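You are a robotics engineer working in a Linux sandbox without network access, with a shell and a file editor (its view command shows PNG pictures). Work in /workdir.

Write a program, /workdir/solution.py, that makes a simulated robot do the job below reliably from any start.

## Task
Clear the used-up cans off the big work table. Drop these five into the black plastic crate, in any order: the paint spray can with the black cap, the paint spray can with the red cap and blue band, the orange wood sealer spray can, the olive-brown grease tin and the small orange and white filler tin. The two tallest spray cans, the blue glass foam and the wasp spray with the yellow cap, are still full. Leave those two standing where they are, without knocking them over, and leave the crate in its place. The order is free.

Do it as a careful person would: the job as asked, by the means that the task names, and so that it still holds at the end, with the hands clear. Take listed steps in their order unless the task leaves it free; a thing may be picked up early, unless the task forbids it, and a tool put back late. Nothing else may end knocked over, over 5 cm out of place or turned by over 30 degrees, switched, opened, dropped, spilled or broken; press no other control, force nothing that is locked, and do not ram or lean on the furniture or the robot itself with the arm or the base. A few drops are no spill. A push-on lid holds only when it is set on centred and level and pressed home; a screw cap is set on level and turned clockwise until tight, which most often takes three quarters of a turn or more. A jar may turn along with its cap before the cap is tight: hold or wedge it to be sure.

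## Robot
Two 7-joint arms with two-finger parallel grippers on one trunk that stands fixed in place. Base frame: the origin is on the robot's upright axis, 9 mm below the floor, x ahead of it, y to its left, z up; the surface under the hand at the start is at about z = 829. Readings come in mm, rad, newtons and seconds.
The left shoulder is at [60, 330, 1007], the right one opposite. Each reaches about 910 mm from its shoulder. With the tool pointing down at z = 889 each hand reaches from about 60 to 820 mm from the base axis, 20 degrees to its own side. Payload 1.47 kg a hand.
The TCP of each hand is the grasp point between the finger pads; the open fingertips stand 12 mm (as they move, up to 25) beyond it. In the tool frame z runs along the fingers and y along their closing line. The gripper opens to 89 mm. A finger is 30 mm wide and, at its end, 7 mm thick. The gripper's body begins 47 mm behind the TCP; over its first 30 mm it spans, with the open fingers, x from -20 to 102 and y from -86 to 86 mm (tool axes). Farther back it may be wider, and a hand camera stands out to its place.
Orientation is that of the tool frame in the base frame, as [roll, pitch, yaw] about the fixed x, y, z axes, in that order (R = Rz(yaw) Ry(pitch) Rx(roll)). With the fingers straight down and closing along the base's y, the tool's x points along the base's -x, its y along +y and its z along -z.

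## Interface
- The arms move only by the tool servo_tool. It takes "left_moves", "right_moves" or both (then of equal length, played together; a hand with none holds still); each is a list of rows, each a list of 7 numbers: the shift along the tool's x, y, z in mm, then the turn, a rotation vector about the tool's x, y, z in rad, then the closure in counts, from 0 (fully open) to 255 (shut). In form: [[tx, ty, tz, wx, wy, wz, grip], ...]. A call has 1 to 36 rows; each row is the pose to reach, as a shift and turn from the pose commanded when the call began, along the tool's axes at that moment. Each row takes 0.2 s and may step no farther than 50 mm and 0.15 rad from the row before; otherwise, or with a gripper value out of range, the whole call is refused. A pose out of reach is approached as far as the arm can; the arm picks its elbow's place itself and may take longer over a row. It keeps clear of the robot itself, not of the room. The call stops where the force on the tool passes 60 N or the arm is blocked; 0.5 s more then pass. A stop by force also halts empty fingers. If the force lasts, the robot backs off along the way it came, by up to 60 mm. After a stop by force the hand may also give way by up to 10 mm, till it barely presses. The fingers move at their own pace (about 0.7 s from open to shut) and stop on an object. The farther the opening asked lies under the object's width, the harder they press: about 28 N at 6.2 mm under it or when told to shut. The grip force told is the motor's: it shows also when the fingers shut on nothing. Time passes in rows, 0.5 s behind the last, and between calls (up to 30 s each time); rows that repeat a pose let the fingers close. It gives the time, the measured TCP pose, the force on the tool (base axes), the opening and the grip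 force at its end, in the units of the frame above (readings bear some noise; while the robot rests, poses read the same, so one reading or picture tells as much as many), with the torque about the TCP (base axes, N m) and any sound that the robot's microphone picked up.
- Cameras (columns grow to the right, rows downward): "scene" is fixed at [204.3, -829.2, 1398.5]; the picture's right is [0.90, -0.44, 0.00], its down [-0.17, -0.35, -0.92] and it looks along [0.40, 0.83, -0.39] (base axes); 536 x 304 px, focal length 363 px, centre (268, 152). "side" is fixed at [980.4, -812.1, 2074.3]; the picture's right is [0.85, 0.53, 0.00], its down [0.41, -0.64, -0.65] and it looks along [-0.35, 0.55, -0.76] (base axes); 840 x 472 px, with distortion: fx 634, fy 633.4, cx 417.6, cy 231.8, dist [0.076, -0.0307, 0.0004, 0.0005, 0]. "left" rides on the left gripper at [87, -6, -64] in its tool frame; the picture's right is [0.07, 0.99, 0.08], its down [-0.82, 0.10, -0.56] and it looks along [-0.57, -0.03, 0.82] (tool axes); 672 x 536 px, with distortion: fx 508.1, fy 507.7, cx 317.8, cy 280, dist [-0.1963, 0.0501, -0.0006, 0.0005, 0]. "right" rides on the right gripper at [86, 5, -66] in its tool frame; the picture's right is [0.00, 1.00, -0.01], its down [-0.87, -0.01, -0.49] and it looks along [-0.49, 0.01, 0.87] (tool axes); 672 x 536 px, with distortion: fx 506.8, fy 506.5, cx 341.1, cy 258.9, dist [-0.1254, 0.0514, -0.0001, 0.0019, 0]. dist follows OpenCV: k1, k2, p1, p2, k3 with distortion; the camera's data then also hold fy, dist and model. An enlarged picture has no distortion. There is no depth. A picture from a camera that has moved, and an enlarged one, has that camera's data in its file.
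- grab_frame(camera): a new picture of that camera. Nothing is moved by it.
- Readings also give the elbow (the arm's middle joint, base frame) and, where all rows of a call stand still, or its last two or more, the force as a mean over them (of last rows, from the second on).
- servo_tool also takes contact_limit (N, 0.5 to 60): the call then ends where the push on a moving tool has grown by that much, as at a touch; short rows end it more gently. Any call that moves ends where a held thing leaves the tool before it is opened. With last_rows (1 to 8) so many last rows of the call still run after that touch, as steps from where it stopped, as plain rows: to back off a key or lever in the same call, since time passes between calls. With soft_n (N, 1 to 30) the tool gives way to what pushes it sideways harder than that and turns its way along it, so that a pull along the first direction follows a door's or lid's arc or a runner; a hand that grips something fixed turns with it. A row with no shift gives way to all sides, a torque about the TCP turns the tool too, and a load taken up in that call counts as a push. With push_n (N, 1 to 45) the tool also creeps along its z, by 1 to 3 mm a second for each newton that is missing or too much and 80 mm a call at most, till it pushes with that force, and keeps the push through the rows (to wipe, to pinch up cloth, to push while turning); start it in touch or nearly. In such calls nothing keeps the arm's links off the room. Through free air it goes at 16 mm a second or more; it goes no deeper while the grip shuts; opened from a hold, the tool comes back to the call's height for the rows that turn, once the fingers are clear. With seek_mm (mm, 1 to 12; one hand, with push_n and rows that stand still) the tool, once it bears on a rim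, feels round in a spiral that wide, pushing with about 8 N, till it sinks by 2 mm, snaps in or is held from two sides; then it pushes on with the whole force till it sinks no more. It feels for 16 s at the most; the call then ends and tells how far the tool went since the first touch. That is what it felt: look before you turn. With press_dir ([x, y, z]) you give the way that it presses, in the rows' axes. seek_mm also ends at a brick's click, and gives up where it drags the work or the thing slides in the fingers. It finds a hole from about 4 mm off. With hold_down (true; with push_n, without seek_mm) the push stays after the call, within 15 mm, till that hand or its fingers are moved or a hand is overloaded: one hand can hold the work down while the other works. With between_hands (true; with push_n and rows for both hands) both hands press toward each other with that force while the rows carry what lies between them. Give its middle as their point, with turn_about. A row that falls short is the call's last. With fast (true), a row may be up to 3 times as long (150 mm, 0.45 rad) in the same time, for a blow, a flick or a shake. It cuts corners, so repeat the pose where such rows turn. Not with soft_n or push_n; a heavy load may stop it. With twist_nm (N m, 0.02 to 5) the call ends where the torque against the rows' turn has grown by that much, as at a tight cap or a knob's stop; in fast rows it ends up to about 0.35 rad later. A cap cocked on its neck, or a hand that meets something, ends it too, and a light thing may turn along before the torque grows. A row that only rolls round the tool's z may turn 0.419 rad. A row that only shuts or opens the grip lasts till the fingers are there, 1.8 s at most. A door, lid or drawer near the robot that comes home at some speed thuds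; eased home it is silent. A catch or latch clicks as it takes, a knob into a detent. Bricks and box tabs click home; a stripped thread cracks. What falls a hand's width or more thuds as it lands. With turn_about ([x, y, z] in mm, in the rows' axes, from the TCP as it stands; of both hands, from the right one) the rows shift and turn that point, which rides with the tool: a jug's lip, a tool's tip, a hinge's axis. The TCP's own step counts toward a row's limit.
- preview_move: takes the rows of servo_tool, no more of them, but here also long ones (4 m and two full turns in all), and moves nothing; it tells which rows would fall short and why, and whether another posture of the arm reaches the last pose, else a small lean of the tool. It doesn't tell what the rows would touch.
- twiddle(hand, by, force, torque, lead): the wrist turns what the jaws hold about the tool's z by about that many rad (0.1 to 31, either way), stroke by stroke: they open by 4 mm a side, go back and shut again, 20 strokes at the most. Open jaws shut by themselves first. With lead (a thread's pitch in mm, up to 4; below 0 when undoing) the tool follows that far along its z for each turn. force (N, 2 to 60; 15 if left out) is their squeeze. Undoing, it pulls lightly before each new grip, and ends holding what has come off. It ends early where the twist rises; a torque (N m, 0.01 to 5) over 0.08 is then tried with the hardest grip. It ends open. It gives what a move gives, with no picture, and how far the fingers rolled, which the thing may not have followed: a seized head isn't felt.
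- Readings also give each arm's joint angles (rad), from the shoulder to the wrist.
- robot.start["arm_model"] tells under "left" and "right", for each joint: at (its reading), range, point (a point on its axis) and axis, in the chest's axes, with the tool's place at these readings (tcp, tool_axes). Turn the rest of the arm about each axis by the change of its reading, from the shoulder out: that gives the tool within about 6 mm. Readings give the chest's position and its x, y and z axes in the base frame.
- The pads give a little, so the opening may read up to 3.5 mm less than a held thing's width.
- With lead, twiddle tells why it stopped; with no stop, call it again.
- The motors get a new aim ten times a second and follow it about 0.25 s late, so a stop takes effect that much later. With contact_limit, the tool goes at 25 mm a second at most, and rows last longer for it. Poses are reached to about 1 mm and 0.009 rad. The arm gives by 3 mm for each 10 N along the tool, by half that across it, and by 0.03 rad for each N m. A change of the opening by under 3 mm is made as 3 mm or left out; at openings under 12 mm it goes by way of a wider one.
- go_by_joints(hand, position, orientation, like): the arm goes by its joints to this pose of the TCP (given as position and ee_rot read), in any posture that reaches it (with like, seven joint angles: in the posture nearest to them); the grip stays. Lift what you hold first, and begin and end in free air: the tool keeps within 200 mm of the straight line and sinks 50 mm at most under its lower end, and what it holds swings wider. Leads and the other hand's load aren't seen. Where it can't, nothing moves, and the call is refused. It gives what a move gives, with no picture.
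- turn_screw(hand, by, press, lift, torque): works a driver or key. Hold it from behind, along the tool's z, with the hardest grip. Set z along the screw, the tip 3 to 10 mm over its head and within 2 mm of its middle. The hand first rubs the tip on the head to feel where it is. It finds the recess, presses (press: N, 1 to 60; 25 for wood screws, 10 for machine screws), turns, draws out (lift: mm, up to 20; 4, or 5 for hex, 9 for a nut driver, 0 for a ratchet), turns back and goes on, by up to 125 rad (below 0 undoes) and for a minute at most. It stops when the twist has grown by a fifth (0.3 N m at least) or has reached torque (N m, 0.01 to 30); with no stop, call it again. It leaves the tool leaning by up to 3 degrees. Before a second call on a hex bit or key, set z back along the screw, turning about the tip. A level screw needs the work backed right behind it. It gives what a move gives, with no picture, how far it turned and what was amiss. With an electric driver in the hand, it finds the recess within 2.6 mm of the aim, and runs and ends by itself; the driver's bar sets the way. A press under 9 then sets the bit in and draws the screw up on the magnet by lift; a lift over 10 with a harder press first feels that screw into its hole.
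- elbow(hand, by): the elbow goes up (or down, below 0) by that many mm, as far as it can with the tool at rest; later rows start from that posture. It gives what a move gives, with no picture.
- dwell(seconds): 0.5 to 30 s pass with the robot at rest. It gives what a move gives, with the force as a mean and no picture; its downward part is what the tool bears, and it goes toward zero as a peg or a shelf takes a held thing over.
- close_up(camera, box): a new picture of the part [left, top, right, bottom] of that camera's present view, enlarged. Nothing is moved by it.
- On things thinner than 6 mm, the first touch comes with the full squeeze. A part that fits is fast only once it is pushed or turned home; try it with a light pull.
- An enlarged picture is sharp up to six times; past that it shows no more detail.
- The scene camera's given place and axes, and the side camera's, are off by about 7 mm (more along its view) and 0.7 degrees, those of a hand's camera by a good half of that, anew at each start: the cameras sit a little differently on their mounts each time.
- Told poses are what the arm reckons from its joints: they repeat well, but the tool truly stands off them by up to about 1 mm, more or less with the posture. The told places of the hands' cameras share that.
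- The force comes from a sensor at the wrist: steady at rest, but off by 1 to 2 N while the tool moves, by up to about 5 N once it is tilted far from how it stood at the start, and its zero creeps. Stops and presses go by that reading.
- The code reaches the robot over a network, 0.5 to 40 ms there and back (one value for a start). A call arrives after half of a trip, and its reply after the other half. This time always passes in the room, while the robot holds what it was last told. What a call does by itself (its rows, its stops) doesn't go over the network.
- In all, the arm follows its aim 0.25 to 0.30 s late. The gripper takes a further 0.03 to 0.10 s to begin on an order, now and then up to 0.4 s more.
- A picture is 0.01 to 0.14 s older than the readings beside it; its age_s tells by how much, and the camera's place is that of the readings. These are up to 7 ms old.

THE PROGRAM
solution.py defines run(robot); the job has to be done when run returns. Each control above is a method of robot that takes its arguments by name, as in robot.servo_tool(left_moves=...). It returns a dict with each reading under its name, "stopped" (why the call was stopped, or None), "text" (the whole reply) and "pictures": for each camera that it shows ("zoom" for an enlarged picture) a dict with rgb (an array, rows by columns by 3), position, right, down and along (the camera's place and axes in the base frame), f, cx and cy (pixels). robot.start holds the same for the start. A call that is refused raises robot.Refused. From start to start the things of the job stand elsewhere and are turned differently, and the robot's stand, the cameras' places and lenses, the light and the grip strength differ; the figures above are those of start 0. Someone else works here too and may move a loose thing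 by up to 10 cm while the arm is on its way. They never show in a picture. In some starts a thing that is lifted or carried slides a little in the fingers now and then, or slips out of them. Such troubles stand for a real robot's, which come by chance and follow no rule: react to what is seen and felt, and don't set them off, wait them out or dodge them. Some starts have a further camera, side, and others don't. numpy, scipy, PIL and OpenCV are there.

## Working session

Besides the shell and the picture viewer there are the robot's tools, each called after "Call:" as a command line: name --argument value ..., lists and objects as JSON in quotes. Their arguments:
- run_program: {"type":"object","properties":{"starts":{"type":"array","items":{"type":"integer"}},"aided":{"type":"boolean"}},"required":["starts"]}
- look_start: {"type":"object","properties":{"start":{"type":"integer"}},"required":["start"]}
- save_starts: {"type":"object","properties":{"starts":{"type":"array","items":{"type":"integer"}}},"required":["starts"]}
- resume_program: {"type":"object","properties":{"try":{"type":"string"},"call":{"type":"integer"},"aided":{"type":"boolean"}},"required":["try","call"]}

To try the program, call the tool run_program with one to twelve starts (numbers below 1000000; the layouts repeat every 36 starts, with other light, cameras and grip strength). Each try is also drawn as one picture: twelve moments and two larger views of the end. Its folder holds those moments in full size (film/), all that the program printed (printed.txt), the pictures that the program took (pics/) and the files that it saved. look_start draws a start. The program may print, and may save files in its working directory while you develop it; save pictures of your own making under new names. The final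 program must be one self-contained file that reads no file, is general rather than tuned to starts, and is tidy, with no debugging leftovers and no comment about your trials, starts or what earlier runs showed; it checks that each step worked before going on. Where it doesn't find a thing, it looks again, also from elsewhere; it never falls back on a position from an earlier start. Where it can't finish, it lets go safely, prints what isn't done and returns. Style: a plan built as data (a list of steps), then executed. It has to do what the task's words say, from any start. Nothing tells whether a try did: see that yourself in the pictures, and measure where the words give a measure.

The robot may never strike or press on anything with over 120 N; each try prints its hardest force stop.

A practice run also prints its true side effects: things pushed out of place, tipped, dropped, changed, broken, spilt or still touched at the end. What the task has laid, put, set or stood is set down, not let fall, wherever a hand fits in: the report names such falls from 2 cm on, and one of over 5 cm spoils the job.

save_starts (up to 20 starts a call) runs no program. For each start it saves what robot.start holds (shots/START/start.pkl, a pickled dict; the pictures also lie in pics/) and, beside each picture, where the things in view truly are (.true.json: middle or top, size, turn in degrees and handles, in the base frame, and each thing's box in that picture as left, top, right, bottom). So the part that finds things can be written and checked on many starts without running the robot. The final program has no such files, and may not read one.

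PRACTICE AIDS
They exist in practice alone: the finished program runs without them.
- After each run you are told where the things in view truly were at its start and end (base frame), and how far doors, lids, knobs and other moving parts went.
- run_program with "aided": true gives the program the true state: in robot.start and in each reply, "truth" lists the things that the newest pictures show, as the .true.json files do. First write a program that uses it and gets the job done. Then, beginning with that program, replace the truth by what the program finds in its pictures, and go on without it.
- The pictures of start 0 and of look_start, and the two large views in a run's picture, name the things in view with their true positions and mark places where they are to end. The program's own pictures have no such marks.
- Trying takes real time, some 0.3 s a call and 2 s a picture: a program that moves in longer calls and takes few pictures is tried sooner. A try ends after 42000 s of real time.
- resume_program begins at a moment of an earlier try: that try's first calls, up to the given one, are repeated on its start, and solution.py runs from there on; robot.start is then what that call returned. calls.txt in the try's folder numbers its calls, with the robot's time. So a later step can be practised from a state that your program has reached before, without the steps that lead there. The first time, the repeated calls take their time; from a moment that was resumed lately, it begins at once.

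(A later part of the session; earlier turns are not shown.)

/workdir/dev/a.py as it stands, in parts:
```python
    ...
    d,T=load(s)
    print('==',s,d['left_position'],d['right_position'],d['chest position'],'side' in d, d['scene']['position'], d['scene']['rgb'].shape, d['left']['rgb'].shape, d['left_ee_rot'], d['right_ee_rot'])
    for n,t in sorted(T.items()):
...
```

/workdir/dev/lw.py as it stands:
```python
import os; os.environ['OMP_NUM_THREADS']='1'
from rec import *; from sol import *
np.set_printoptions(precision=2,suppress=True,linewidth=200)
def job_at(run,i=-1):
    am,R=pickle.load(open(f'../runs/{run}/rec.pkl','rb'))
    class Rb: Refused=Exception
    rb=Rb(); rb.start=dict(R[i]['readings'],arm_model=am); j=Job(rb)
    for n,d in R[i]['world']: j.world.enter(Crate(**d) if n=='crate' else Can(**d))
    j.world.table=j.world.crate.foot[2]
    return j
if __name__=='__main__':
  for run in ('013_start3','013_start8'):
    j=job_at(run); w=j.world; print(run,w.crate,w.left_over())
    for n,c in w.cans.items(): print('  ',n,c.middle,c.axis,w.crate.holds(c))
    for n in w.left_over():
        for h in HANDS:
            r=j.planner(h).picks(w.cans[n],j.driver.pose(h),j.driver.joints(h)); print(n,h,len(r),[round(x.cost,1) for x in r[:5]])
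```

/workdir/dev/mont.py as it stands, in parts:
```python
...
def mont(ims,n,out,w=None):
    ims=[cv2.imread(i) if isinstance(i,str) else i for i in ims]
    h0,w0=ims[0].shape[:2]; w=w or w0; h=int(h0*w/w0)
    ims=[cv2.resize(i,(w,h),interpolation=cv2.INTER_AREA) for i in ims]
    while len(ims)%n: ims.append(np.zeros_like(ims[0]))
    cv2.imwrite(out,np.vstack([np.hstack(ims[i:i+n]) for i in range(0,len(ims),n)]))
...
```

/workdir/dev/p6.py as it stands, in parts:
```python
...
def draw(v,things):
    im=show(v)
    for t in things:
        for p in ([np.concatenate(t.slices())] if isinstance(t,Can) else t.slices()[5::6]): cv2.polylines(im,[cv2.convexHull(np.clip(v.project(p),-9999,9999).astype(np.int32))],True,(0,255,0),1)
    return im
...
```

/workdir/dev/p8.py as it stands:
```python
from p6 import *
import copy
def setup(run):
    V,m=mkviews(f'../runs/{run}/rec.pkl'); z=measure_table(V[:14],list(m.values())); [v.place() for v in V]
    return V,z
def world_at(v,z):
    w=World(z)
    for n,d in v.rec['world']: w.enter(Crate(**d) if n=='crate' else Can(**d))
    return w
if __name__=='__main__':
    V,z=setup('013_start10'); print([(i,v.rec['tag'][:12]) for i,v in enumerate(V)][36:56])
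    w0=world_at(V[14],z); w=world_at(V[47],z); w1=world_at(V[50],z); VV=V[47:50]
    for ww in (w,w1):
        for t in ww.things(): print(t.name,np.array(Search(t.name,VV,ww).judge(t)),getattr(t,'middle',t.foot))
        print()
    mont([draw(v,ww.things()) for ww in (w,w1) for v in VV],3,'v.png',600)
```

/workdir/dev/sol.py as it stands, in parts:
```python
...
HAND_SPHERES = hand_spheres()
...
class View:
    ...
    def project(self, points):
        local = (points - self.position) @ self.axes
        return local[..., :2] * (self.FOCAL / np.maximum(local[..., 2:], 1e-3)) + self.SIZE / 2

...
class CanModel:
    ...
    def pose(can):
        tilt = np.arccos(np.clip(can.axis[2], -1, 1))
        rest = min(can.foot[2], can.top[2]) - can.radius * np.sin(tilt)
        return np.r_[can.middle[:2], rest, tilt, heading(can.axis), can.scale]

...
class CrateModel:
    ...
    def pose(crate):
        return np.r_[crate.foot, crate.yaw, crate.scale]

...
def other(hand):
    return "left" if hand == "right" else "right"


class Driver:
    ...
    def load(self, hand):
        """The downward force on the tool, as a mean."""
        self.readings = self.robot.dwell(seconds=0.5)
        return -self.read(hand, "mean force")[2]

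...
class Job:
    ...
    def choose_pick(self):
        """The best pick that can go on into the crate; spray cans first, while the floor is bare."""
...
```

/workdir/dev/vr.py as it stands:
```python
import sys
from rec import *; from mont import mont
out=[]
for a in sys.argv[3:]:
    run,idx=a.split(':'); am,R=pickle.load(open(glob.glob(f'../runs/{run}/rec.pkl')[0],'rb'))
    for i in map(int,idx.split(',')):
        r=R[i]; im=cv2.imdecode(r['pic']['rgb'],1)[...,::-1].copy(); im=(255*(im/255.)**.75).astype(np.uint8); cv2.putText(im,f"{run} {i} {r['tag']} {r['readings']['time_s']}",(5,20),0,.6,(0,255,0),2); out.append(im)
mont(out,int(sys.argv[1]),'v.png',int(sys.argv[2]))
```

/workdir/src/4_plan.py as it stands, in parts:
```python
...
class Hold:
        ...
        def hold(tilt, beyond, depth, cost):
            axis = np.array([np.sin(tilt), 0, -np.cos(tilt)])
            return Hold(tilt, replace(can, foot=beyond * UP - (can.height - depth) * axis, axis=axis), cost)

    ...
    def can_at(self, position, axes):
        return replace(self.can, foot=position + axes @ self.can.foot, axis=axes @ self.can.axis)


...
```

Call:
run_program --starts '[19,20,21,22,24,25]'

```text
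start 19: the program ran to its end; ended at 262 s after 158 calls; force stops 0; side effects: none; picture: runs/025_start19/film.png
truly, at the start (base frame, mm): black paint can middle [426.0, 389.0, 895.0], turned 58.0 degrees; scrap crate middle [887.0, -42.0, 896.0], turned -83.0 degrees; red paint can middle [435.0, -485.0, 904.0], turned -150.0 degrees; wood sealer can middle [578.0, -155.0, 902.0], turned -158.0 degrees; grease tin middle [556.0, 123.0, 891.0], turned -27.0 degrees; filler tin middle [454.0, -200.0, 881.0], turned -155.0 degrees; glass foam can middle [451.0, 133.0, 932.0], turned 0.0 degrees; wasp spray can middle [576.0, -435.0, 930.0], turned -130.0 degrees; spray can cap middle [451.0, 133.0, 1041.0], turned 0.0 degrees; spray can cap middle [578.0, -155.0, 981.0], turned -158.0 degrees; spray can cap middle [426.0, 389.0, 967.0], turned 58.0 degrees; spray can cap middle [576.0, -435.0, 1037.0], turned -130.0 degrees; spray can cap middle [435.0, -485.0, 986.0], turned -150.0 degrees
truly, at the end (base frame, mm): black paint can middle [915.0, 1.0, 857.0], turned -170.0 degrees; scrap crate middle [887.0, -42.0, 896.0], turned -83.0 degrees; red paint can middle [974.0, 6.0, 857.0], turned 10.0 degrees; wood sealer can middle [867.0, -68.0, 857.0], turned -167.0 degrees; grease tin middle [802.0, -84.0, 902.0], turned -116.0 degrees; filler tin middle [824.0, 59.0, 892.0], turned 138.0 degrees; glass foam can middle [451.0, 133.0, 932.0], turned 0.0 degrees; wasp spray can middle [576.0, -435.0, 930.0], turned -130.0 degrees; spray can cap middle [576.0, -435.0, 1037.0], turned -130.0 degrees
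truly, parts that move: right screw slides from 0 (shut) to 22 (open) mm: 0 at the start, 0 to 0 on the way, 0 at the end; left screw slides from 0 (shut) to 22 (open) mm: 0 at the start, 0 to 0 on the way, 0 at the end; teal drill trigger slides from 0 (shut) to 8 (open) mm: -0 at the start, -0 to -0 on the way, -0 at the end
  [14] .37 .51 .51 .47 .47 .47 .47 .43 
red r 0.3/9.2 f185   [25] red m0.41 t89 d180 
bla l 0.3/8.6 f185   [36] bla m0.38 t89 d116 
fil r 0.3/4.8 f65U   [45] fil m0.47 t0 d13 
woo r 0.4/7.8 f185   [56] woo m0.39 t88 d68 
gre r 0.5/5.6 f50U   [65] gre m0.30 t0 d4 
Done: the five used-up cans are in the crate and the two full ones stand.

start 20: the program ran to its end; ended at 326 s after 178 calls; force stops 0; side effects: none; picture: runs/025_start20/film.png
truly, at the start (base frame, mm): black paint can middle [403.0, 224.0, 916.0], turned 66.0 degrees; scrap crate middle [858.0, 33.0, 903.0], turned -87.0 degrees; red paint can middle [526.0, -437.0, 926.0], turned 96.0 degrees; wood sealer can middle [563.0, 179.0, 924.0], turned -56.0 degrees; grease tin middle [398.0, 57.0, 899.0], turned 105.0 degrees; filler tin middle [537.0, -99.0, 889.0], turned 60.0 degrees; glass foam can middle [763.0, 291.0, 959.0], turned -77.0 degrees; wasp spray can middle [435.0, -76.0, 956.0], turned -22.0 degrees; spray can cap middle [403.0, 224.0, 999.0], turned 66.0 degrees; spray can cap middle [435.0, -76.0, 1080.0], turned -22.0 degrees; spray can cap middle [563.0, 179.0, 1016.0], turned -56.0 degrees; spray can cap middle [526.0, -437.0, 1021.0], turned 96.0 degrees; spray can cap middle [763.0, 291.0, 1086.0], turned -77.0 degrees
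truly, at the end (base frame, mm): black paint can middle [866.0, 30.0, 869.0], turned 4.0 degrees; scrap crate middle [858.0, 33.0, 903.0], turned -87.0 degrees; red paint can middle [944.0, 78.0, 869.0], turned 4.0 degrees; wood sealer can middle [780.0, 53.0, 869.0], turned -171.0 degrees; grease tin middle [804.0, -95.0, 910.0], turned 99.0 degrees; filler tin middle [833.0, 31.0, 933.0], turned 79.0 degrees; glass foam can middle [763.0, 291.0, 959.0], turned -77.0 degrees; wasp spray can middle [412.0, -75.0, 956.0], turned -16.0 degrees
truly, parts that move: nail slides from 0 (shut) to 22 (open) mm: 0 at the start, 0 to 0 on the way, 0 at the end; right screw slides from 0 (shut) to 22 (open) mm: 0 at the start, 0 to 0 on the way, 0 at the end; left screw slides from 0 (shut) to 22 (open) mm: 0 at the start, 0 to 0 on the way, 0 at the end
  [14] .43 .53 .50 .48 .49 .45 .42 .45 
red r 0.3/8.4 f185   [25] red m0.47 t90 d148 
bla l 0.3/8.1 f120   [36] bla m0.39 t92 d15 
woo l 0.4/11.4 f141   [47] woo m0.34 t87 d16 
gre r 0.7/5.7 f80U   [56] gre m0.37 t0 d15 
fil l 1.0/8.1 f160U Could not lift the filler tin: stopped in row 6 (left hand): the held thing left the tool; the commanded pose is now the measured one
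  [63] was m0.50 t0 fil m0.31 t88 d369 OUT 
fil l 1.5/10.4 f100   [72] fil m0.33 t88 d28 
Done: the five used-up cans are in the crate and the two full ones stand.

start 21: the program ran to its end; ended at 309 s after 159 calls; force stops 0; side effects: none; picture: runs/025_start21/film.png
truly, at the start (base frame, mm): black paint can middle [536.0, 222.0, 901.0], turned -162.0 degrees; scrap crate middle [880.0, -77.0, 903.0], turned -81.0 degrees; red paint can middle [481.0, -316.0, 910.0], turned 91.0 degrees; wood sealer can middle [455.0, -78.0, 908.0], turned -90.0 degrees; grease tin middle [478.0, 25.0, 892.0], turned -29.0 degrees; filler tin middle [345.0, -50.0, 882.0], turned -11.0 degrees; glass foam can middle [370.0, 161.0, 939.0], turned -11.0 degrees; wasp spray can middle [603.0, -81.0, 937.0], turned 158.0 degrees; spray can cap middle [370.0, 161.0, 1054.0], turned -11.0 degrees; spray can cap middle [455.0, -78.0, 991.0], turned -90.0 degrees; spray can cap middle [481.0, -316.0, 996.0], turned 91.0 degrees; spray can cap middle [603.0, -81.0, 1050.0], turned 158.0 degrees; spray can cap middle [536.0, 222.0, 977.0], turned -162.0 degrees
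truly, at the end (base frame, mm): black paint can middle [978.0, -30.0, 860.0], turned -171.0 degrees; scrap crate middle [880.0, -77.0, 903.0], turned -81.0 degrees; red paint can middle [890.0, -233.0, 860.0], turned 99.0 degrees; wood sealer can middle [887.0, -85.0, 860.0], turned -18.0 degrees; grease tin middle [820.0, 27.0, 904.0], turned 46.0 degrees; filler tin middle [819.0, -68.0, 894.0], turned -69.0 degrees; glass foam can middle [370.0, 161.0, 939.0], turned -11.0 degrees; wasp spray can middle [603.0, -81.0, 937.0], turned 158.0 degrees; spray can cap middle [370.0, 161.0, 1054.0], turned -11.0 degrees
truly, parts that move: nail slides from 0 (shut) to 22 (open) mm: 0 at the start, 0 to 0 on the way, 0 at the end; right screw slides from 0 (shut) to 22 (open) mm: 0 at the start, 0 to 0 on the way, 0 at the end; left screw slides from 0 (shut) to 22 (open) mm: 0 at the start, 0 to 0 on the way, 0 at the end; teal drill trigger slides from 0 (shut) to 8 (open) mm: -0 at the start, -0 to -0 on the way, -0 at the end
  [14] .35 .49 .46 .46 .45 .46 .46 .39 
red r 0.3/8.3 f161   [25] red m0.41 t92 d35 
bla l 0.4/8.9 f185   [36] bla m0.36 t88 d201 
woo r 0.4/10.4 f140   [47] woo m0.39 t90 d31 
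fil r 0.3/6.7 f65U   [56] fil m0.37 t0 d2 
gre l 0.4/6.0 f50U   [65] gre m0.33 t0 d1 
Done: the five used-up cans are in the crate and the two full ones stand.

start 22: the program ran to its end; ended at 347 s after 180 calls; force stops 0; side effects: spray can/cap was pushed out of place; spray can/cap came off; picture: runs/025_start22/film.png
truly, at the start (base frame, mm): black paint can middle [464.0, 386.0, 914.0], turned 109.0 degrees; scrap crate middle [860.0, -110.0, 903.0], turned 90.0 degrees; red paint can middle [451.0, -533.0, 925.0], turned -78.0 degrees; wood sealer can middle [516.0, -68.0, 922.0], turned -8.0 degrees; grease tin middle [424.0, 230.0, 899.0], turned -75.0 degrees; filler tin middle [614.0, -282.0, 889.0], turned 124.0 degrees; glass foam can middle [531.0, 83.0, 956.0], turned 64.0 degrees; wasp spray can middle [483.0, -276.0, 954.0], turned -85.0 degrees; spray can cap middle [531.0, 83.0, 1081.0], turned 64.0 degrees; spray can cap middle [483.0, -276.0, 1075.0], turned -85.0 degrees; spray can cap middle [516.0, -68.0, 1012.0], turned -8.0 degrees; spray can cap middle [464.0, 386.0, 996.0], turned 109.0 degrees
truly, at the end (base frame, mm): black paint can middle [841.0, -191.0, 901.0], turned -11.0 degrees; scrap crate middle [860.0, -111.0, 902.0], turned 90.0 degrees; red paint can middle [879.0, -109.0, 868.0], turned -103.0 degrees; wood sealer can middle [880.0, 17.0, 869.0], turned -95.0 degrees; grease tin middle [762.0, -141.0, 891.0], turned -169.0 degrees; filler tin middle [614.0, -282.0, 889.0], turned 124.0 degrees; glass foam can middle [531.0, 83.0, 956.0], turned 64.0 degrees; wasp spray can middle [483.0, -276.0, 954.0], turned -85.0 degrees; spray can cap middle [483.0, -276.0, 1075.0], turned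 -85.0 degrees
truly, parts that move: right screw slides from 0 (shut) to 22 (open) mm: 0 at the start, 0 to 0 on the way, 0 at the end; nail slides from 0 (shut) to 22 (open) mm: 0 at the start, 0 to 0 on the way, 0 at the end; left screw slides from 0 (shut) to 22 (open) mm: 0 at the start, 0 to 0 on the way, 0 at the end
  [14] .39 .50 .50 .50 .49 .47 .48 .46 
red r 0.3/7.3 f141   [25] red m0.39 t92 d82 
bla l 0.3/21.0 f141   [36] bla m0.32 t68 d110 
woo r 0.6/8.1 f143   [47] woo m0.39 t87 d5 
gre r 0.5/7.9 f160U   [56] ['red paint can', 'grease tin']
  [70] ['red paint can', 'grease tin']
Could not clear a can: row 1 steps farther than a row can; nothing moved
The red paint can was let go in the crate; it can't be made out there, nor anywhere else.
The grease tin was let go in the crate; it can't be made out there, nor anywhere else.
Not done: the filler tin is not in the crate

start 24: the program ran to its end; ended at 283 s after 159 calls; force stops 0; side effects: none; picture: runs/025_start24/film.png
truly, at the start (base frame, mm): black paint can middle [421.0, 495.0, 907.0], turned -159.0 degrees; scrap crate middle [823.0, 10.0, 911.0], turned 86.0 degrees; red paint can middle [407.0, -348.0, 917.0], turned -15.0 degrees; wood sealer can middle [400.0, -71.0, 915.0], turned 143.0 degrees; grease tin middle [432.0, -163.0, 901.0], turned 96.0 degrees; filler tin middle [551.0, 57.0, 891.0], turned -122.0 degrees; glass foam can middle [455.0, 281.0, 946.0], turned 34.0 degrees; wasp spray can middle [678.0, -290.0, 943.0], turned 46.0 degrees; spray can cap middle [407.0, -348.0, 1001.0], turned -15.0 degrees; spray can cap middle [455.0, 281.0, 1058.0], turned 34.0 degrees; spray can cap middle [400.0, -71.0, 996.0], turned 143.0 degrees; spray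 can cap middle [678.0, -290.0, 1053.0], turned 46.0 degrees; spray can cap middle [421.0, 495.0, 982.0], turned -159.0 degrees
truly, at the end (base frame, mm): black paint can middle [897.0, 79.0, 868.0], turned 27.0 degrees; scrap crate middle [823.0, 10.0, 911.0], turned 86.0 degrees; red paint can middle [840.0, 52.0, 868.0], turned 27.0 degrees; wood sealer can middle [786.0, -69.0, 869.0], turned 2.0 degrees; grease tin middle [880.0, -111.0, 913.0], turned 24.0 degrees; filler tin middle [718.0, -16.0, 869.0], turned 176.0 degrees; glass foam can middle [455.0, 281.0, 946.0], turned 34.0 degrees; wasp spray can middle [678.0, -290.0, 943.0], turned 46.0 degrees; spray can cap middle [455.0, 281.0, 1058.0], turned 34.0 degrees
truly, parts that move: nail slides from 0 (shut) to 22 (open) mm: 0 at the start, 0 to 0 on the way, 0 at the end; right screw slides from 0 (shut) to 22 (open) mm: 0 at the start, 0 to 0 on the way, 0 at the end; left screw slides from 0 (shut) to 22 (open) mm: 0 at the start, 0 to 0 on the way, 0 at the end; teal drill trigger slides from 0 (shut) to 8 (open) mm: -0 at the start, -0 to -0 on the way, -0 at the end
  [14] .40 .53 .50 .47 .46 .47 .48 .46 
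bla l 0.3/8.3 f51   [25] bla m0.38 t91 d27 
red r 0.3/7.8 f80   [36] red m0.42 t91 d53 
woo l 0.5/7.9 f141   [47] woo m0.47 t89 d19 
gre r 0.3/4.5 f50U   [56] gre m0.39 t0 d9 
fil r 0.5/6.6 f185U   [65] fil m0.38 t88 d94 
Done: the five used-up cans are in the crate and the two full ones stand.

start 25: the program ran to its end; ended at 561 s after 293 calls; force stops 0; side effects: spray can/cap was pushed out of place; spray can/cap came off; picture: runs/025_start25/film.png
truly, at the start (base frame, mm): black paint can middle [433.0, 232.0, 905.0], turned -116.0 degrees; scrap crate middle [746.0, -90.0, 899.0], turned 84.0 degrees; red paint can middle [436.0, -426.0, 915.0], turned -47.0 degrees; wood sealer can middle [495.0, -144.0, 913.0], turned 0.0 degrees; grease tin middle [528.0, 55.0, 888.0], turned 19.0 degrees; filler tin middle [339.0, 40.0, 878.0], turned 53.0 degrees; glass foam can middle [570.0, 191.0, 948.0], turned 58.0 degrees; wasp spray can middle [501.0, -225.0, 945.0], turned 177.0 degrees; spray can cap middle [436.0, -426.0, 1010.0], turned -47.0 degrees; spray can cap middle [501.0, -225.0, 1068.0], turned 177.0 degrees; spray can cap middle [570.0, 191.0, 1074.0], turned 58.0 degrees; spray can cap middle [433.0, 232.0, 988.0], turned -116.0 degrees; spray can cap middle [495.0, -144.0, 1004.0], turned 0.0 degrees
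truly, at the end (base frame, mm): black paint can middle [647.0, -95.0, 860.0], turned 174.0 degrees; scrap crate middle [748.0, -92.0, 899.0], turned 84.0 degrees; red paint can middle [775.0, -92.0, 871.0], turned -164.0 degrees; wood sealer can middle [751.0, -246.0, 859.0], turned 84.0 degrees; grease tin middle [528.0, 55.0, 888.0], turned 19.0 degrees; filler tin middle [832.0, -8.0, 890.0], turned -47.0 degrees; glass foam can middle [570.0, 191.0, 948.0], turned 58.0 degrees; wasp spray can middle [501.0, -225.0, 945.0], turned 177.0 degrees; spray can cap middle [501.0, -225.0, 1068.0], turned 177.0 degrees; spray can cap middle [570.0, 191.0, 1074.0], turned 58.0 degrees
truly, parts that move: left screw slides from 0 (shut) to 22 (open) mm: 0 at the start, 0 to 0 on the way, 0 at the end; right screw slides from 0 (shut) to 22 (open) mm: 0 at the start, 0 to 0 on the way, 0 at the end; nail slides from 0 (shut) to 22 (open) mm: 0 at the start, 0 to 0 on the way, 0 at the end
  [14] .39 .53 .51 .49 .50 .49 .49 .49 
red l 0.7/7.4 f35   [25] red m0.16 t107 d43 
bla r 0.6/7.8 f68   [36] bla m0.24 t91 d16 ['red paint can']
  [50] ['red paint can']
  [64] 
woo l 0.6/13.5 f140   [75] woo m0.41 t91 d110 ['red paint can']
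  [89] 
fil r 0.4/4.0 f20U   [98] fil m0.47 t0 d2 
gre l 0.6/4.5 f65U Could not aim at the grease tin: the crate and the wood sealer can and the filler tin and the black paint can moved
  [105] ['crate', 'wood sealer can', 'red paint can', 'filler tin', 'black paint can']
  [119] ['crate', 'wood sealer can', 'red paint can', 'filler tin', 'black paint can']
  [133] ['crate', 'wood sealer can', 'red paint can', 'filler tin', 'black paint can']
Could not clear a can: the crate is nowhere to be seen
The red paint can was let go in the crate; it can't be made out there, nor anywhere else.
The wood sealer can was let go in the crate; it can't be made out there, nor anywhere else.
The filler tin was let go in the crate; it can't be made out there, nor anywhere else.
The black paint can was let go in the crate; it can't be made out there, nor anywhere else.
Not done: the crate was not found; the grease tin is not in the crate
```

```bash
cd /workdir/dev; python3 vr.py 3 560 025_start25:18,19,20,21,22,23,33,34,73; sed -n 28,62p ../runs/025_start25/calls.txt | cut -c1-220
```

```text
28 40.1 s grab_frame
29 42.3 s servo_tool
30 42.3 s grab_frame
31 44.9 s servo_tool
32 44.9 s grab_frame
33 80.0 s servo_tool
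34 80.0 s grab_frame
35 80.1 s grab_frame
36 82.4 s servo_tool
37 82.4 s grab_frame
38 82.5 s grab_frame
39 84.4 s servo_tool
40 85.4 s dwell
41 87.1 s servo_tool
42 89.4 s servo_tool
43 90.4 s dwell
44 90.4 s grab_frame
45 92.6 s servo_tool
46 93.6 s dwell
47 93.6 s grab_frame
48 97.2 s servo_tool
49 100.8 s servo_tool
50 100.8 s grab_frame
51 104.4 s servo_tool
52 105.3 s servo_tool
53 105.3 s grab_frame
54 107.9 s servo_tool
55 109.0 s servo_tool
56 111.8 s servo_tool
57 114.5 s servo_tool
58 114.5 s grab_frame
59 118.1 s servo_tool
60 118.1 s grab_frame
61 118.2 s grab_frame
62 133.6 s servo_tool
```

View /workdir/dev/v.png

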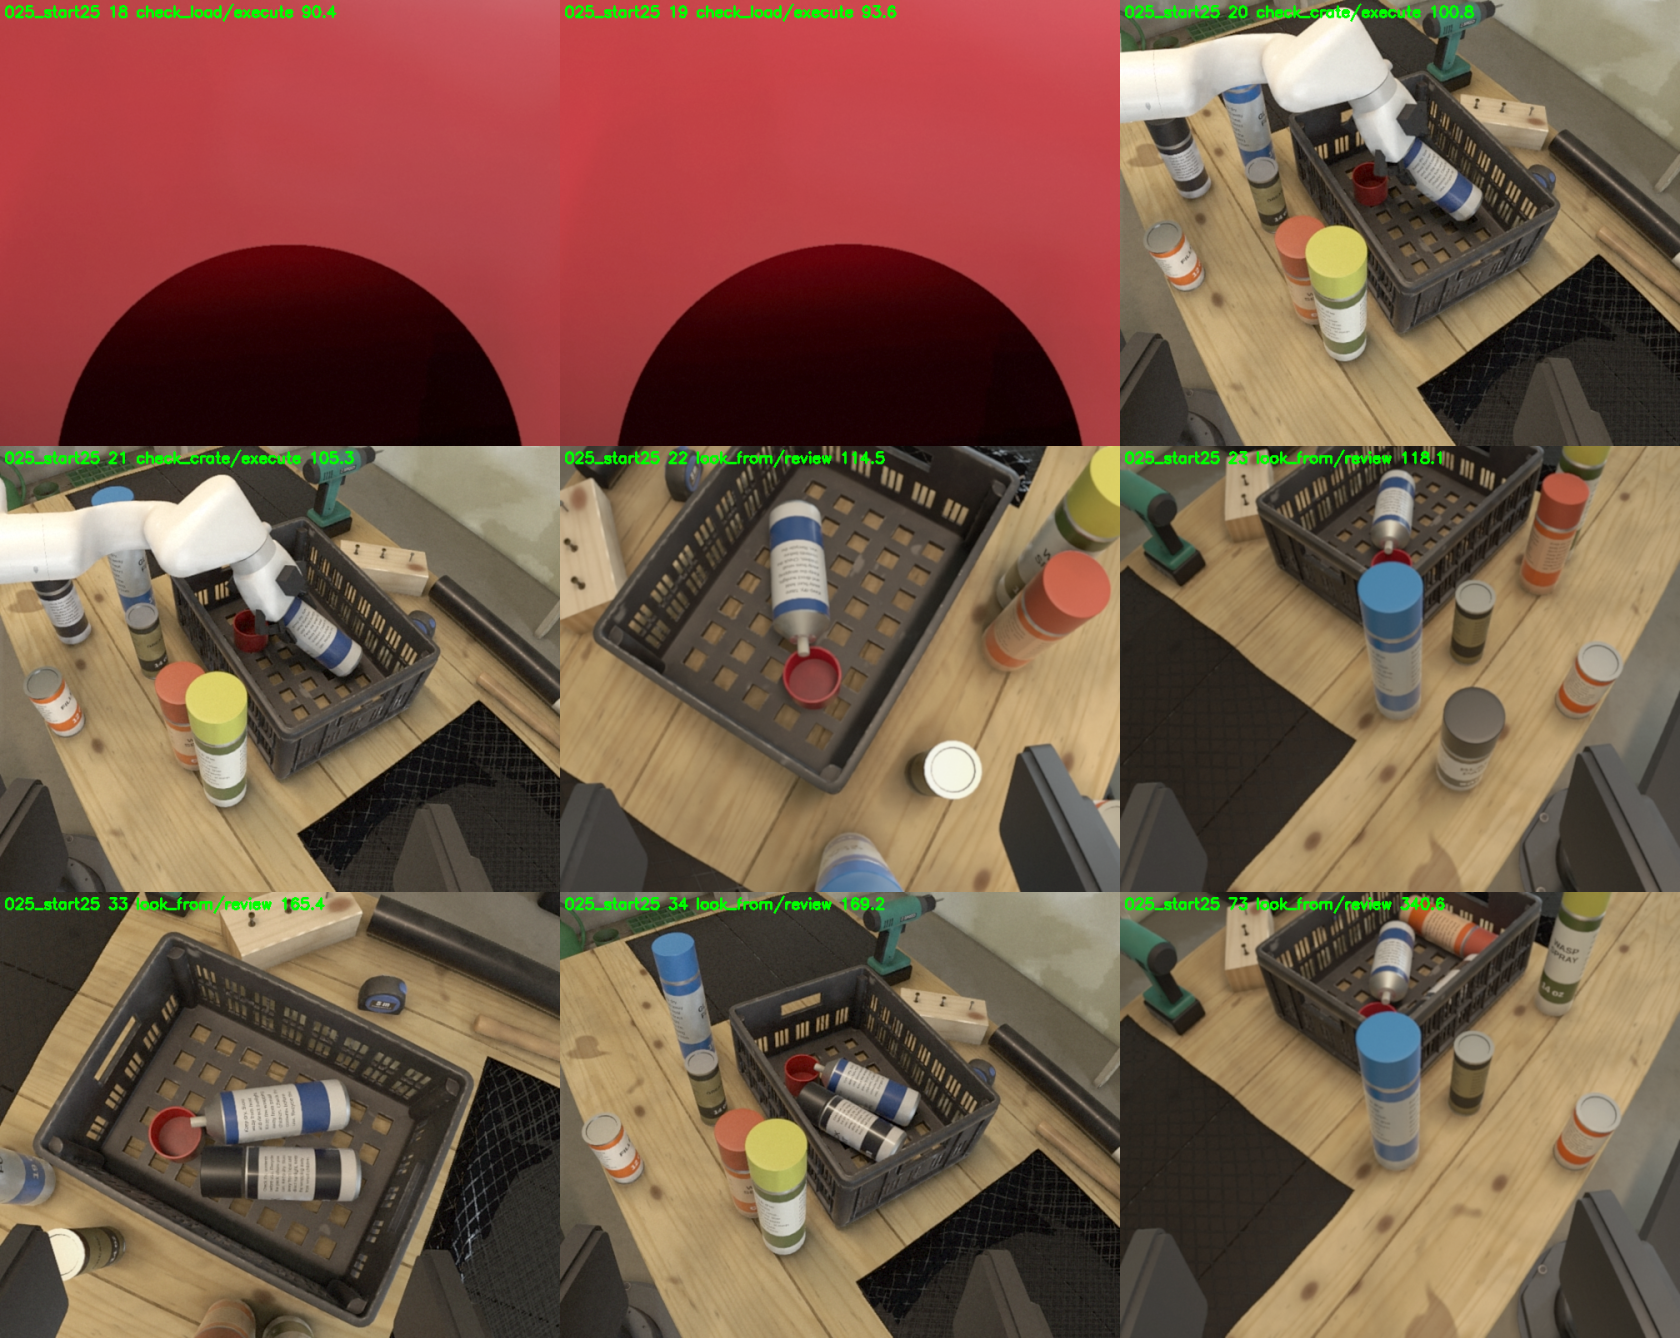

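```bash
cd /workdir/dev; cat > p15.py <<'E'
from p8 import *
from lw import job_at
run='025_start25'; V,z=setup(run); j=job_at(run,14); 
am,R=pickle.load(open(f'../runs/{run}/rec.pkl','rb'))
j.driver.readings=dict(R[13]['readings']); p,d=j.choose_pick(); print(p.hand,np.degrees(p.hold.tilt),p.hold.can,p.hold.can.top)
for i in range(16,23):
    r=R[i]['readings']; print(i,r['time_s'],r['left_position'],r['left_ee_rot'],r['left_ft_force'],r['left_moment'],r['left_finger_gap'],r.get('text','')[:100].replace('\n',' '))
out=[]
for i in (20,21):
    v=V[i]; j.driver.readings=R[i]['readings']; pos,ax=j.driver.pose('left'); im=draw(v,[d.hold.can_at(pos,ax)])
    for s in HAND_SPHERES:
        q=pos+ax@s[:3]; cv2.circle(im,v.project(q).astype(int).tolist(),1,(0,0,255),-1)
    c=v.project(pos).astype(int); out.append(cv2.resize(im[max(0,c[1]-150):c[1]+120,c[0]-130:c[0]+170],None,fx=3,fy=3,interpolation=cv2.INTER_CUBIC))
mont(out,2,'v.png',800)
for k,l in d.legs.items():
    print(k)
    for q,a in list(zip(l.positions,l.axes))[::2]:
        c=d.hold.can_at(q,a); print('  ',q,c.axis,c.foot,c.top)
E
python3 p15.py
```

```text
left 63.0 Can(name='red paint can', foot=array([-114.24,    0.  ,   68.79]), axis=array([ 0.89,  0.  , -0.45]), scale=np.float64(1.0448298899528339)) [ 81.26   0.   -30.82]
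16 82.4 [412.0, -362.3, 976.8] [3.136, -1.099, -1.213] [0.4, -0.3, 0.0] [0.02, 0.03, -0.03] 88.8 time_s: 82.4 left_position: [412.0, -362.3, 976.8] left_ee_rot: [3.136, -1.099, -1.213] left_ft_forc
17 82.4 [412.0, -362.3, 976.8] [3.136, -1.099, -1.213] [0.4, -0.3, 0.0] [0.02, 0.03, -0.03] 88.8 time_s: 82.4 left_position: [412.0, -362.3, 976.8] left_ee_rot: [3.136, -1.099, -1.213] left_ft_forc
18 90.4 [433.1, -416.5, 971.4] [-3.136, -1.096, -1.215] [0.5, -0.3, -9.7] [0.11, 0.08, -0.04] 68.1 time_s: 90.4 left_position: [433.1, -416.5, 971.4] left_ee_rot: [-3.136, -1.096, -1.215] left_ft_for
19 93.6 [431.9, -416.4, 1172.9] [-3.14, -1.101, -1.22] [0.3, -0.4, -9.6] [0.14, 0.06, -0.02] 68.1 time_s: 93.6 left_position: [431.9, -416.4, 1172.9] left_ee_rot: [-3.14, -1.101, -1.22] left_ft_forc
20 100.8 [752.3, -79.0, 963.9] [2.875, 0.45, 1.867] [0.5, 0.5, -11.5] [0.19, 0.16, -0.02] 67.7 time_s: 100.8 left_position: [752.3, -79.0, 963.9] left_ee_rot: [2.875, 0.45, 1.867] left_ft_force: 
21 105.3 [752.5, -82.8, 936.3] [2.864, 0.464, 1.855] [-0.1, -0.3, -9.8] [0.33, 0.19, 0.03] 67.7 time_s: 105.3 left_position: [752.5, -82.8, 936.3] left_ee_rot: [2.864, 0.464, 1.855] left_ft_force:
22 114.5 [619.7, 130.4, 1330.4] [3.138, -0.859, -1.04] [0.3, -0.4, 0.0] [0.05, 0.04, 0.01] 88.8 time_s: 114.5 left_position: [619.7, 130.4, 1330.4] left_ee_rot: [3.138, -0.859, -1.04] left_ft_forc
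ease
   [ 432.69 -416.59  971.46] [0. 0. 1.] [ 435.99 -425.42  838.44] [ 435.99 -425.42 1057.85]
lift
   [ 432.69 -416.59  996.65] [0. 0. 1.] [ 435.99 -425.42  863.63] [ 435.99 -425.42 1083.05]
   [ 432.69 -416.59 1047.03] [0. 0. 1.] [ 435.99 -425.42  914.01] [ 435.99 -425.42 1133.43]
   [ 432.69 -416.59 1097.42] [0. 0. 1.] [ 435.99 -425.42  964.39] [ 435.99 -425.42 1183.81]
   [ 432.69 -416.59 1147.8 ] [0. 0. 1.] [ 435.99 -425.42 1014.77] [ 435.99 -425.42 1234.19]
carry
   [ 448.68 -399.79 1169.84] [0.09 0.06 0.99] [ 440.92 -415.73 1037.66] [ 460.69 -403.35 1255.83]
   [ 480.67 -366.2  1163.53] [0.25 0.19 0.95] [ 453.87 -399.3  1037.16] [ 507.83 -356.81 1245.55]
   [ 512.66 -332.6  1157.23] [0.36 0.35 0.86] [ 472.33 -385.49 1041.65] [ 550.86 -308.1  1231.35]
   [ 544.65 -299.01 1150.93] [0.42 0.52 0.75] [ 497.52 -372.52 1050.14] [ 588.78 -258.56 1213.93]
   [ 576.64 -265.41 1144.63] [0.41 0.68 0.61] [ 530.03 -358.54 1061.32] [ 621.06 -209.63 1194.3 ]
   [ 608.63 -231.82 1138.32] [0.35 0.82 0.46] [ 569.83 -341.78 1073.62] [ 647.67 -162.68 1173.65]
   [ 640.61 -198.22 1132.02] [0.24 0.92 0.31] [ 616.22 -320.75 1085.36] [ 669.11 -118.92 1153.27]
   [ 672.6  -164.63 1125.72] [0.08 0.98 0.18] [ 667.89 -294.3  1094.93] [ 686.3   -79.25 1134.43]
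   [ 704.59 -131.03 1105.25] [-0.1   0.99  0.08] [ 723.09 -261.8  1086.74] [ 700.59  -44.23 1104.08]
   [ 736.58  -97.44 1023.81] [-0.3   0.95  0.02] [ 779.73 -223.14 1012.87] [ 713.56  -13.97 1016.3 ]
lower
   [752.57 -80.64 965.58] [-0.4   0.92 -0.  ] [ 807.9  -201.63  956.43] [720.09  -0.56 956.43]
   [752.57 -80.64 965.69] [-0.4   0.92 -0.  ] [ 807.9  -201.63  956.54] [720.09  -0.56 956.54]
   [752.57 -80.64 961.81] [-0.4   0.92 -0.  ] [ 807.9  -201.63  952.66] [720.09  -0.56 952.66]
   [752.57 -80.64 902.55] [-0.4   0.92 -0.  ] [ 807.9  -201.63  893.4 ] [720.09  -0.56 893.4 ]
rise
   [752.57 -80.64 940.58] [-0.4   0.92 -0.  ] [ 807.9  -201.63  931.43] [720.09  -0.56 931.43]
   [752.57 -80.64 965.7 ] [-0.4   0.92 -0.  ] [ 807.9  -201.63  956.55] [720.09  -0.56 956.55]
   [752.57 -80.64 965.56] [-0.4   0.92 -0.  ] [ 807.9  -201.63  956.41] [720.09  -0.56 956.41]
   [752.57 -80.64 965.41] [-0.4   0.92 -0.  ] [ 807.9  -201.63  956.27] [720.09  -0.56 956.27]
```

View /workdir/dev/v.png

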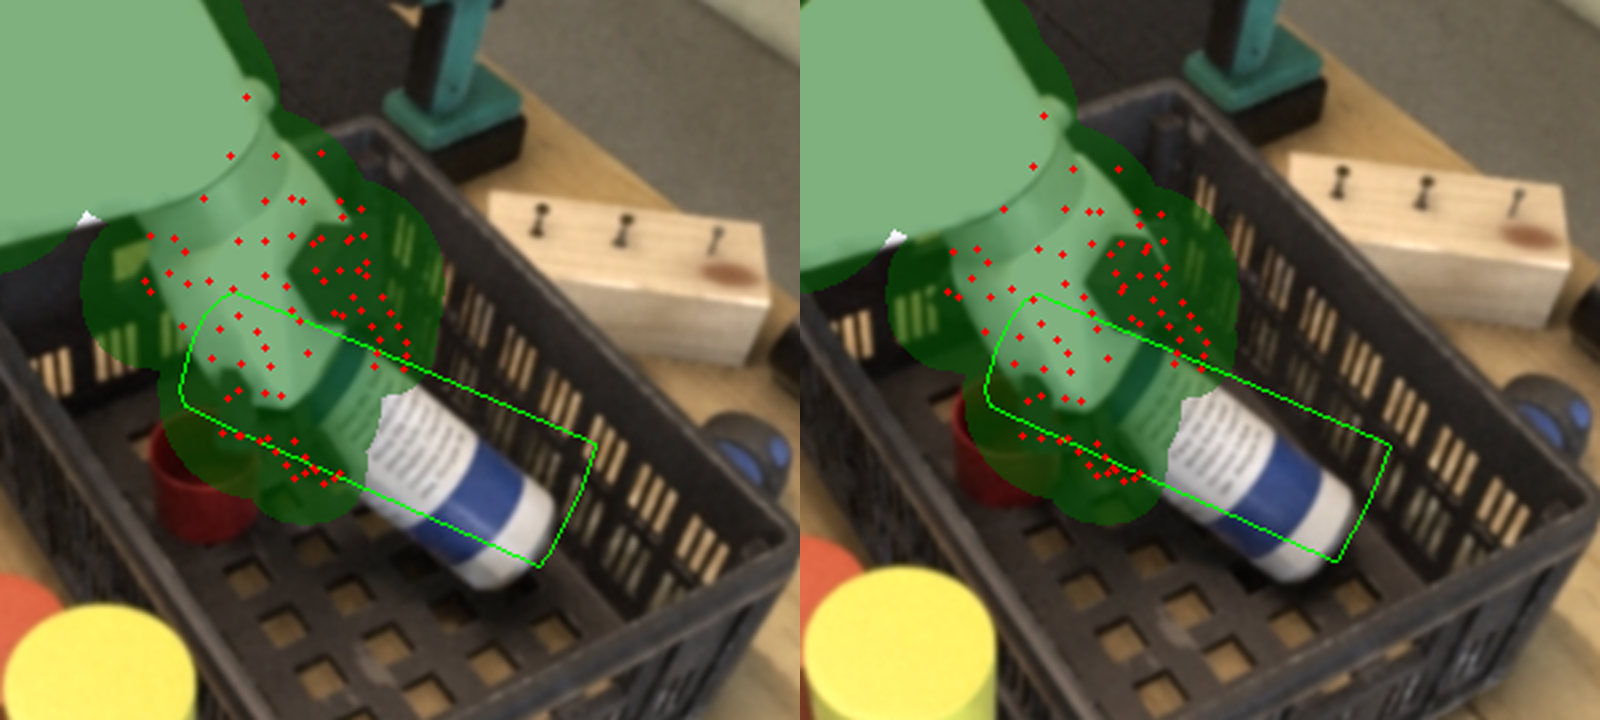

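```bash
cd /workdir/dev; cat > p16.py <<'E'
from lw import *
import sys
for d in sorted(glob.glob('../runs/02[1-9]_*')):
    try: am,R=pickle.load(open(d+'/rec.pkl','rb'))
    except Exception: continue
    out=[]
    for i,r in enumerate(R):
        if r['tag'].startswith('check_crate') and R[i-1]['tag'].startswith('check_load') and R[i-3]['tag'].startswith('aim'):
            h=other(r['hand']); n=set(dict(R[i-3]['world']))-set(dict(R[i-2]['world']))
            g=lambda k,n_:np.array(R[k]['readings'][f'{h}_{n_}'])
            W=g(i-3,'ft_force')[2]-g(i-1,'ft_force')[2]
            ax=Rotation.from_euler('xyz',g(i,'ee_rot')).as_matrix()
            k=i+1 if R[i+1]['tag'].startswith('check_crate') else i
            out.append(f"{list(n)[0][:3]} W{W:.1f} My{g(i,'moment')@ax[:,1]:.2f}/{g(k,'moment')@ax[:,1]:.2f}|")
    print(d[8:],*out)
E
python3 p16.py; python3 vr.py 4 440 025_start22:20,21,22,31,32,33,43,44 024_start24:28,29,30,41
```

```text
021_start13 red W3.8 My0.23/0.22| bla W4.1 My0.15/0.14|
021_start14
022_start13 red W3.9 My0.26/0.22| bla W4.2 My0.12/0.14|
022_start15 red W3.9 My0.16/0.23| woo W3.4 My0.35/0.31|
023_start10 red W4.3 My0.22/0.24| woo W4.1 My0.12/0.16| bla W5.7 My0.13/0.17|
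023_start14 red W4.0 My0.05/0.02| bla W2.8 My0.25/0.18| woo W3.3 My0.24/0.20|
023_start3 red W4.5 My0.31/0.30| bla W4.4 My0.25/0.21| woo W3.4 My0.18/0.19|
023_start4 red W4.5 My0.03/-0.03| woo W4.7 My-0.04/-0.06| bla W4.2 My-0.08/-0.04|
023_start8 red W6.6 My-0.00/0.01| woo W6.8 My-0.01/0.13|
023_start9 red W1.9 My0.14/0.10| bla W2.5 My0.08/0.04| woo W2.3 My0.06/0.04|
024_start16 bla W3.2 My-0.04/0.02| red W2.7 My0.01/-0.00|
024_start17 red W3.0 My0.09/0.09| bla W3.9 My0.15/0.11| woo W3.1 My0.09/0.07|
024_start18 red W3.2 My0.36/0.35| woo W2.5 My0.02/0.00|
024_start19 bla W2.2 My0.04/0.02| woo W1.7 My0.06/-0.04|
024_start20 woo W2.3 My0.05/0.09|
024_start21 red W3.2 My0.01/0.02| bla W2.4 My0.09/0.09| bla W2.4 My0.13/0.13| bla W2.3 My0.11/0.11| bla W2.5 My0.10/0.05| woo W3.3 My0.08/0.07|
024_start22 bla W5.7 My0.06/0.04|
024_start23 red W3.2 My0.09/0.11| woo W4.4 My0.01/0.06| bla W4.8 My0.18/0.22|
024_start24 bla W3.5 My0.15/0.11| red W3.5 My0.03/0.03| woo W4.6 My0.14/0.13|
024_start5 bla W3.1 My0.16/0.18| red W3.7 My0.18/0.20| woo W2.8 My0.14/0.16|
024_start6 red W2.9 My0.18/0.10| bla W3.0 My0.11/0.08| woo W3.3 My0.09/0.11|
024_start7 red W1.8 My0.06/0.07| bla W1.6 My-0.01/0.01| woo W2.3 My0.06/0.10|
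025_start19 red W2.5 My0.02/0.03| bla W2.0 My0.03/0.06| woo W2.0 My0.02/0.02|
025_start20 red W4.0 My0.13/0.09| bla W2.4 My0.05/0.08| woo W2.8 My0.14/0.02|
025_start21 red W3.2 My0.02/0.02| bla W2.4 My0.05/0.07| woo W3.5 My0.10/0.10|
025_start22 red W5.1 My0.18/0.18| bla W5.5 My0.10/0.10| woo W5.9 My0.19/0.19|
025_start24 bla W4.2 My0.13/0.10| red W3.5 My-0.01/0.01| woo W4.4 My0.14/0.18|
025_start25 red W9.6 My0.23/0.37| bla W7.9 My0.17/0.20| woo W10.5 My0.34/0.33|
```

View /workdir/dev/v.png

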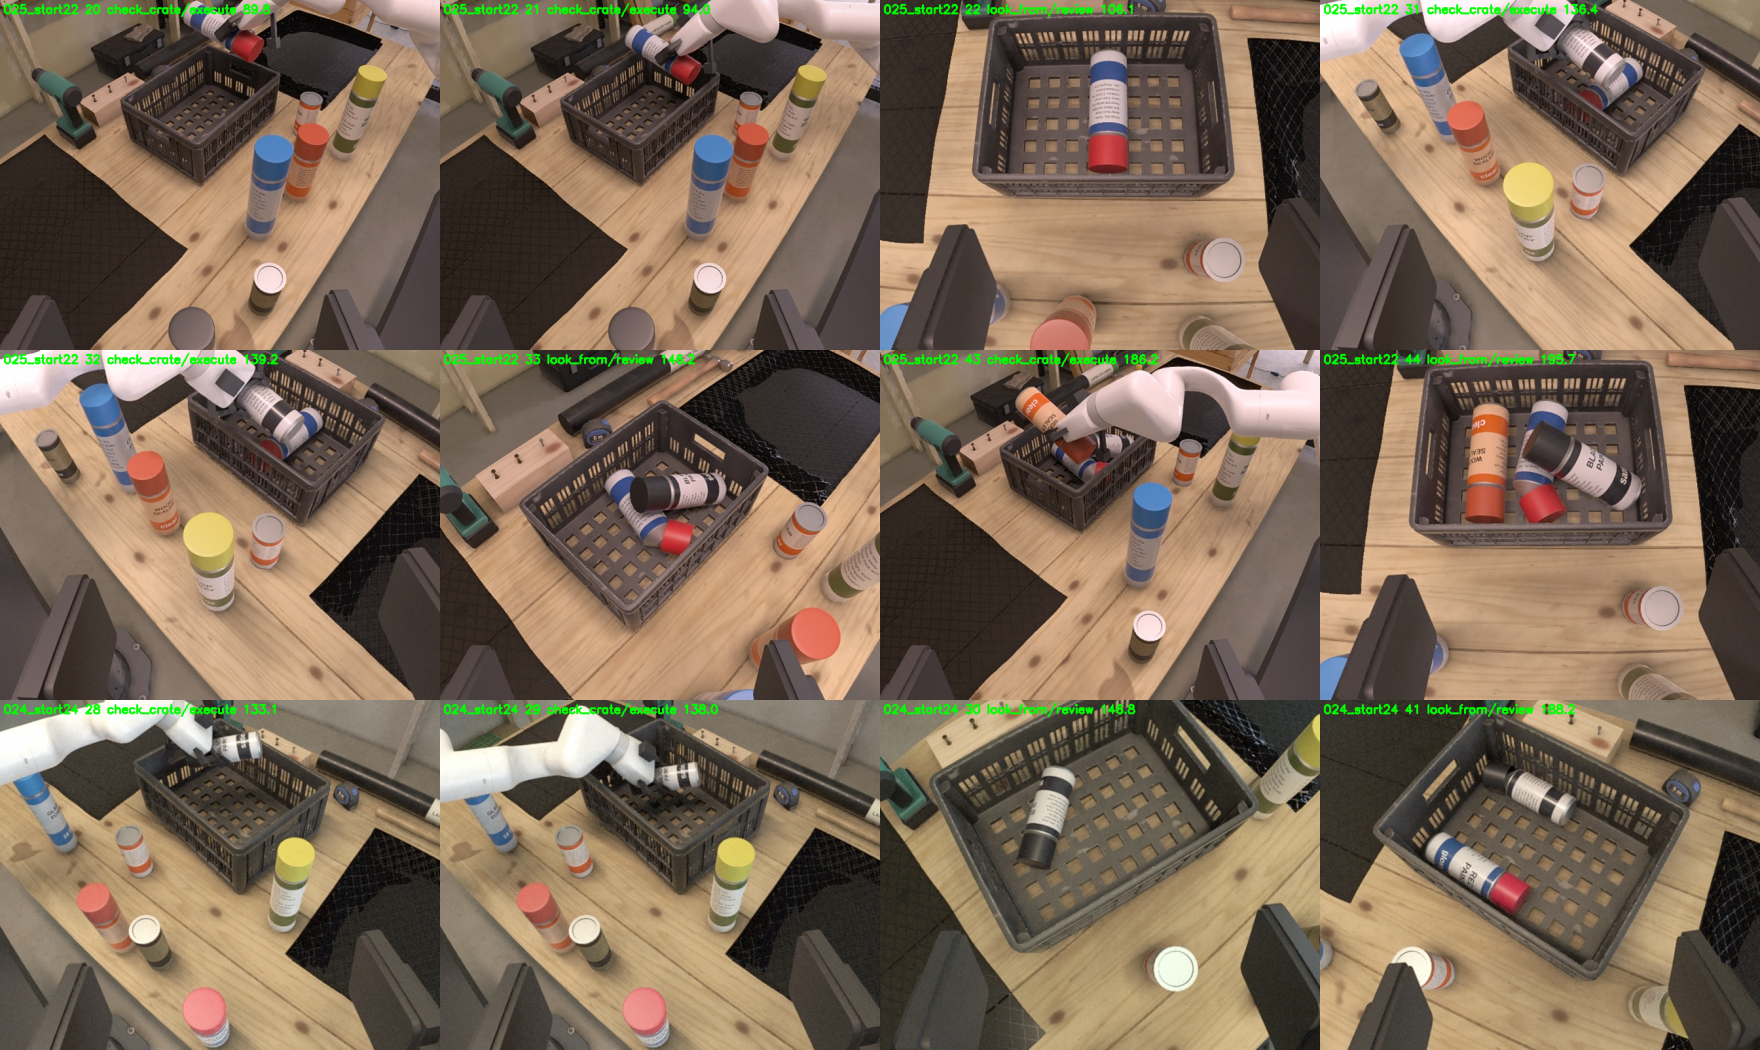

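```bash
cd /workdir; python3 - <<'E'
import json,glob
f=sorted(glob.glob('shots/0/**/*.true.json',recursive=True))
for t in json.load(open(f[-1])):
    if any(k in t['name'] for k in('can','tin','crate')): print(t['name'],t['size'],t['foot_top_z'])
E
ls runs | head -40 | tr '\n' ' '; for d in runs/00[2-9]_* ; do echo $d $(grep -c "let go lying" $d/solution.py) $(wc -l < $d/solution.py); done
```

```text
003_start0 004_start0 005_start0 005_start1 005_start2 005_start3 006_start3 007_start3 008_start1 009_start0 009_start3 009_start4 009_start5 009_start6 009_start7 010_start25 011_start0 012_start0 012_start1 013_start10 013_start11 013_start12 013_start2 013_start3 013_start4 013_start8 013_start9 014_start9 015_start4 016_start4 017_start9 018_start9 019_start9 020_start9 021_start13 021_start14 022_start13 022_start15 023_start10 023_start14 runs/003_start0 0 121
runs/004_start0 0 89
runs/005_start0 0 651
runs/005_start1 0 651
runs/005_start2 0 651
runs/005_start3 0 651
runs/006_start3 0 86
runs/007_start3 0 80
runs/008_start1 0 82
runs/009_start0 0 671
runs/009_start3 0 671
runs/009_start4 0 671
runs/009_start5 0 671
runs/009_start6 0 671
runs/009_start7 0 671Traceback (most recent call last):
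  File "<stdin>", line 4, in <module>
  File "<stdin>", line 4, in <genexpr>
TypeError: string indices must be integers, not 'str'
```

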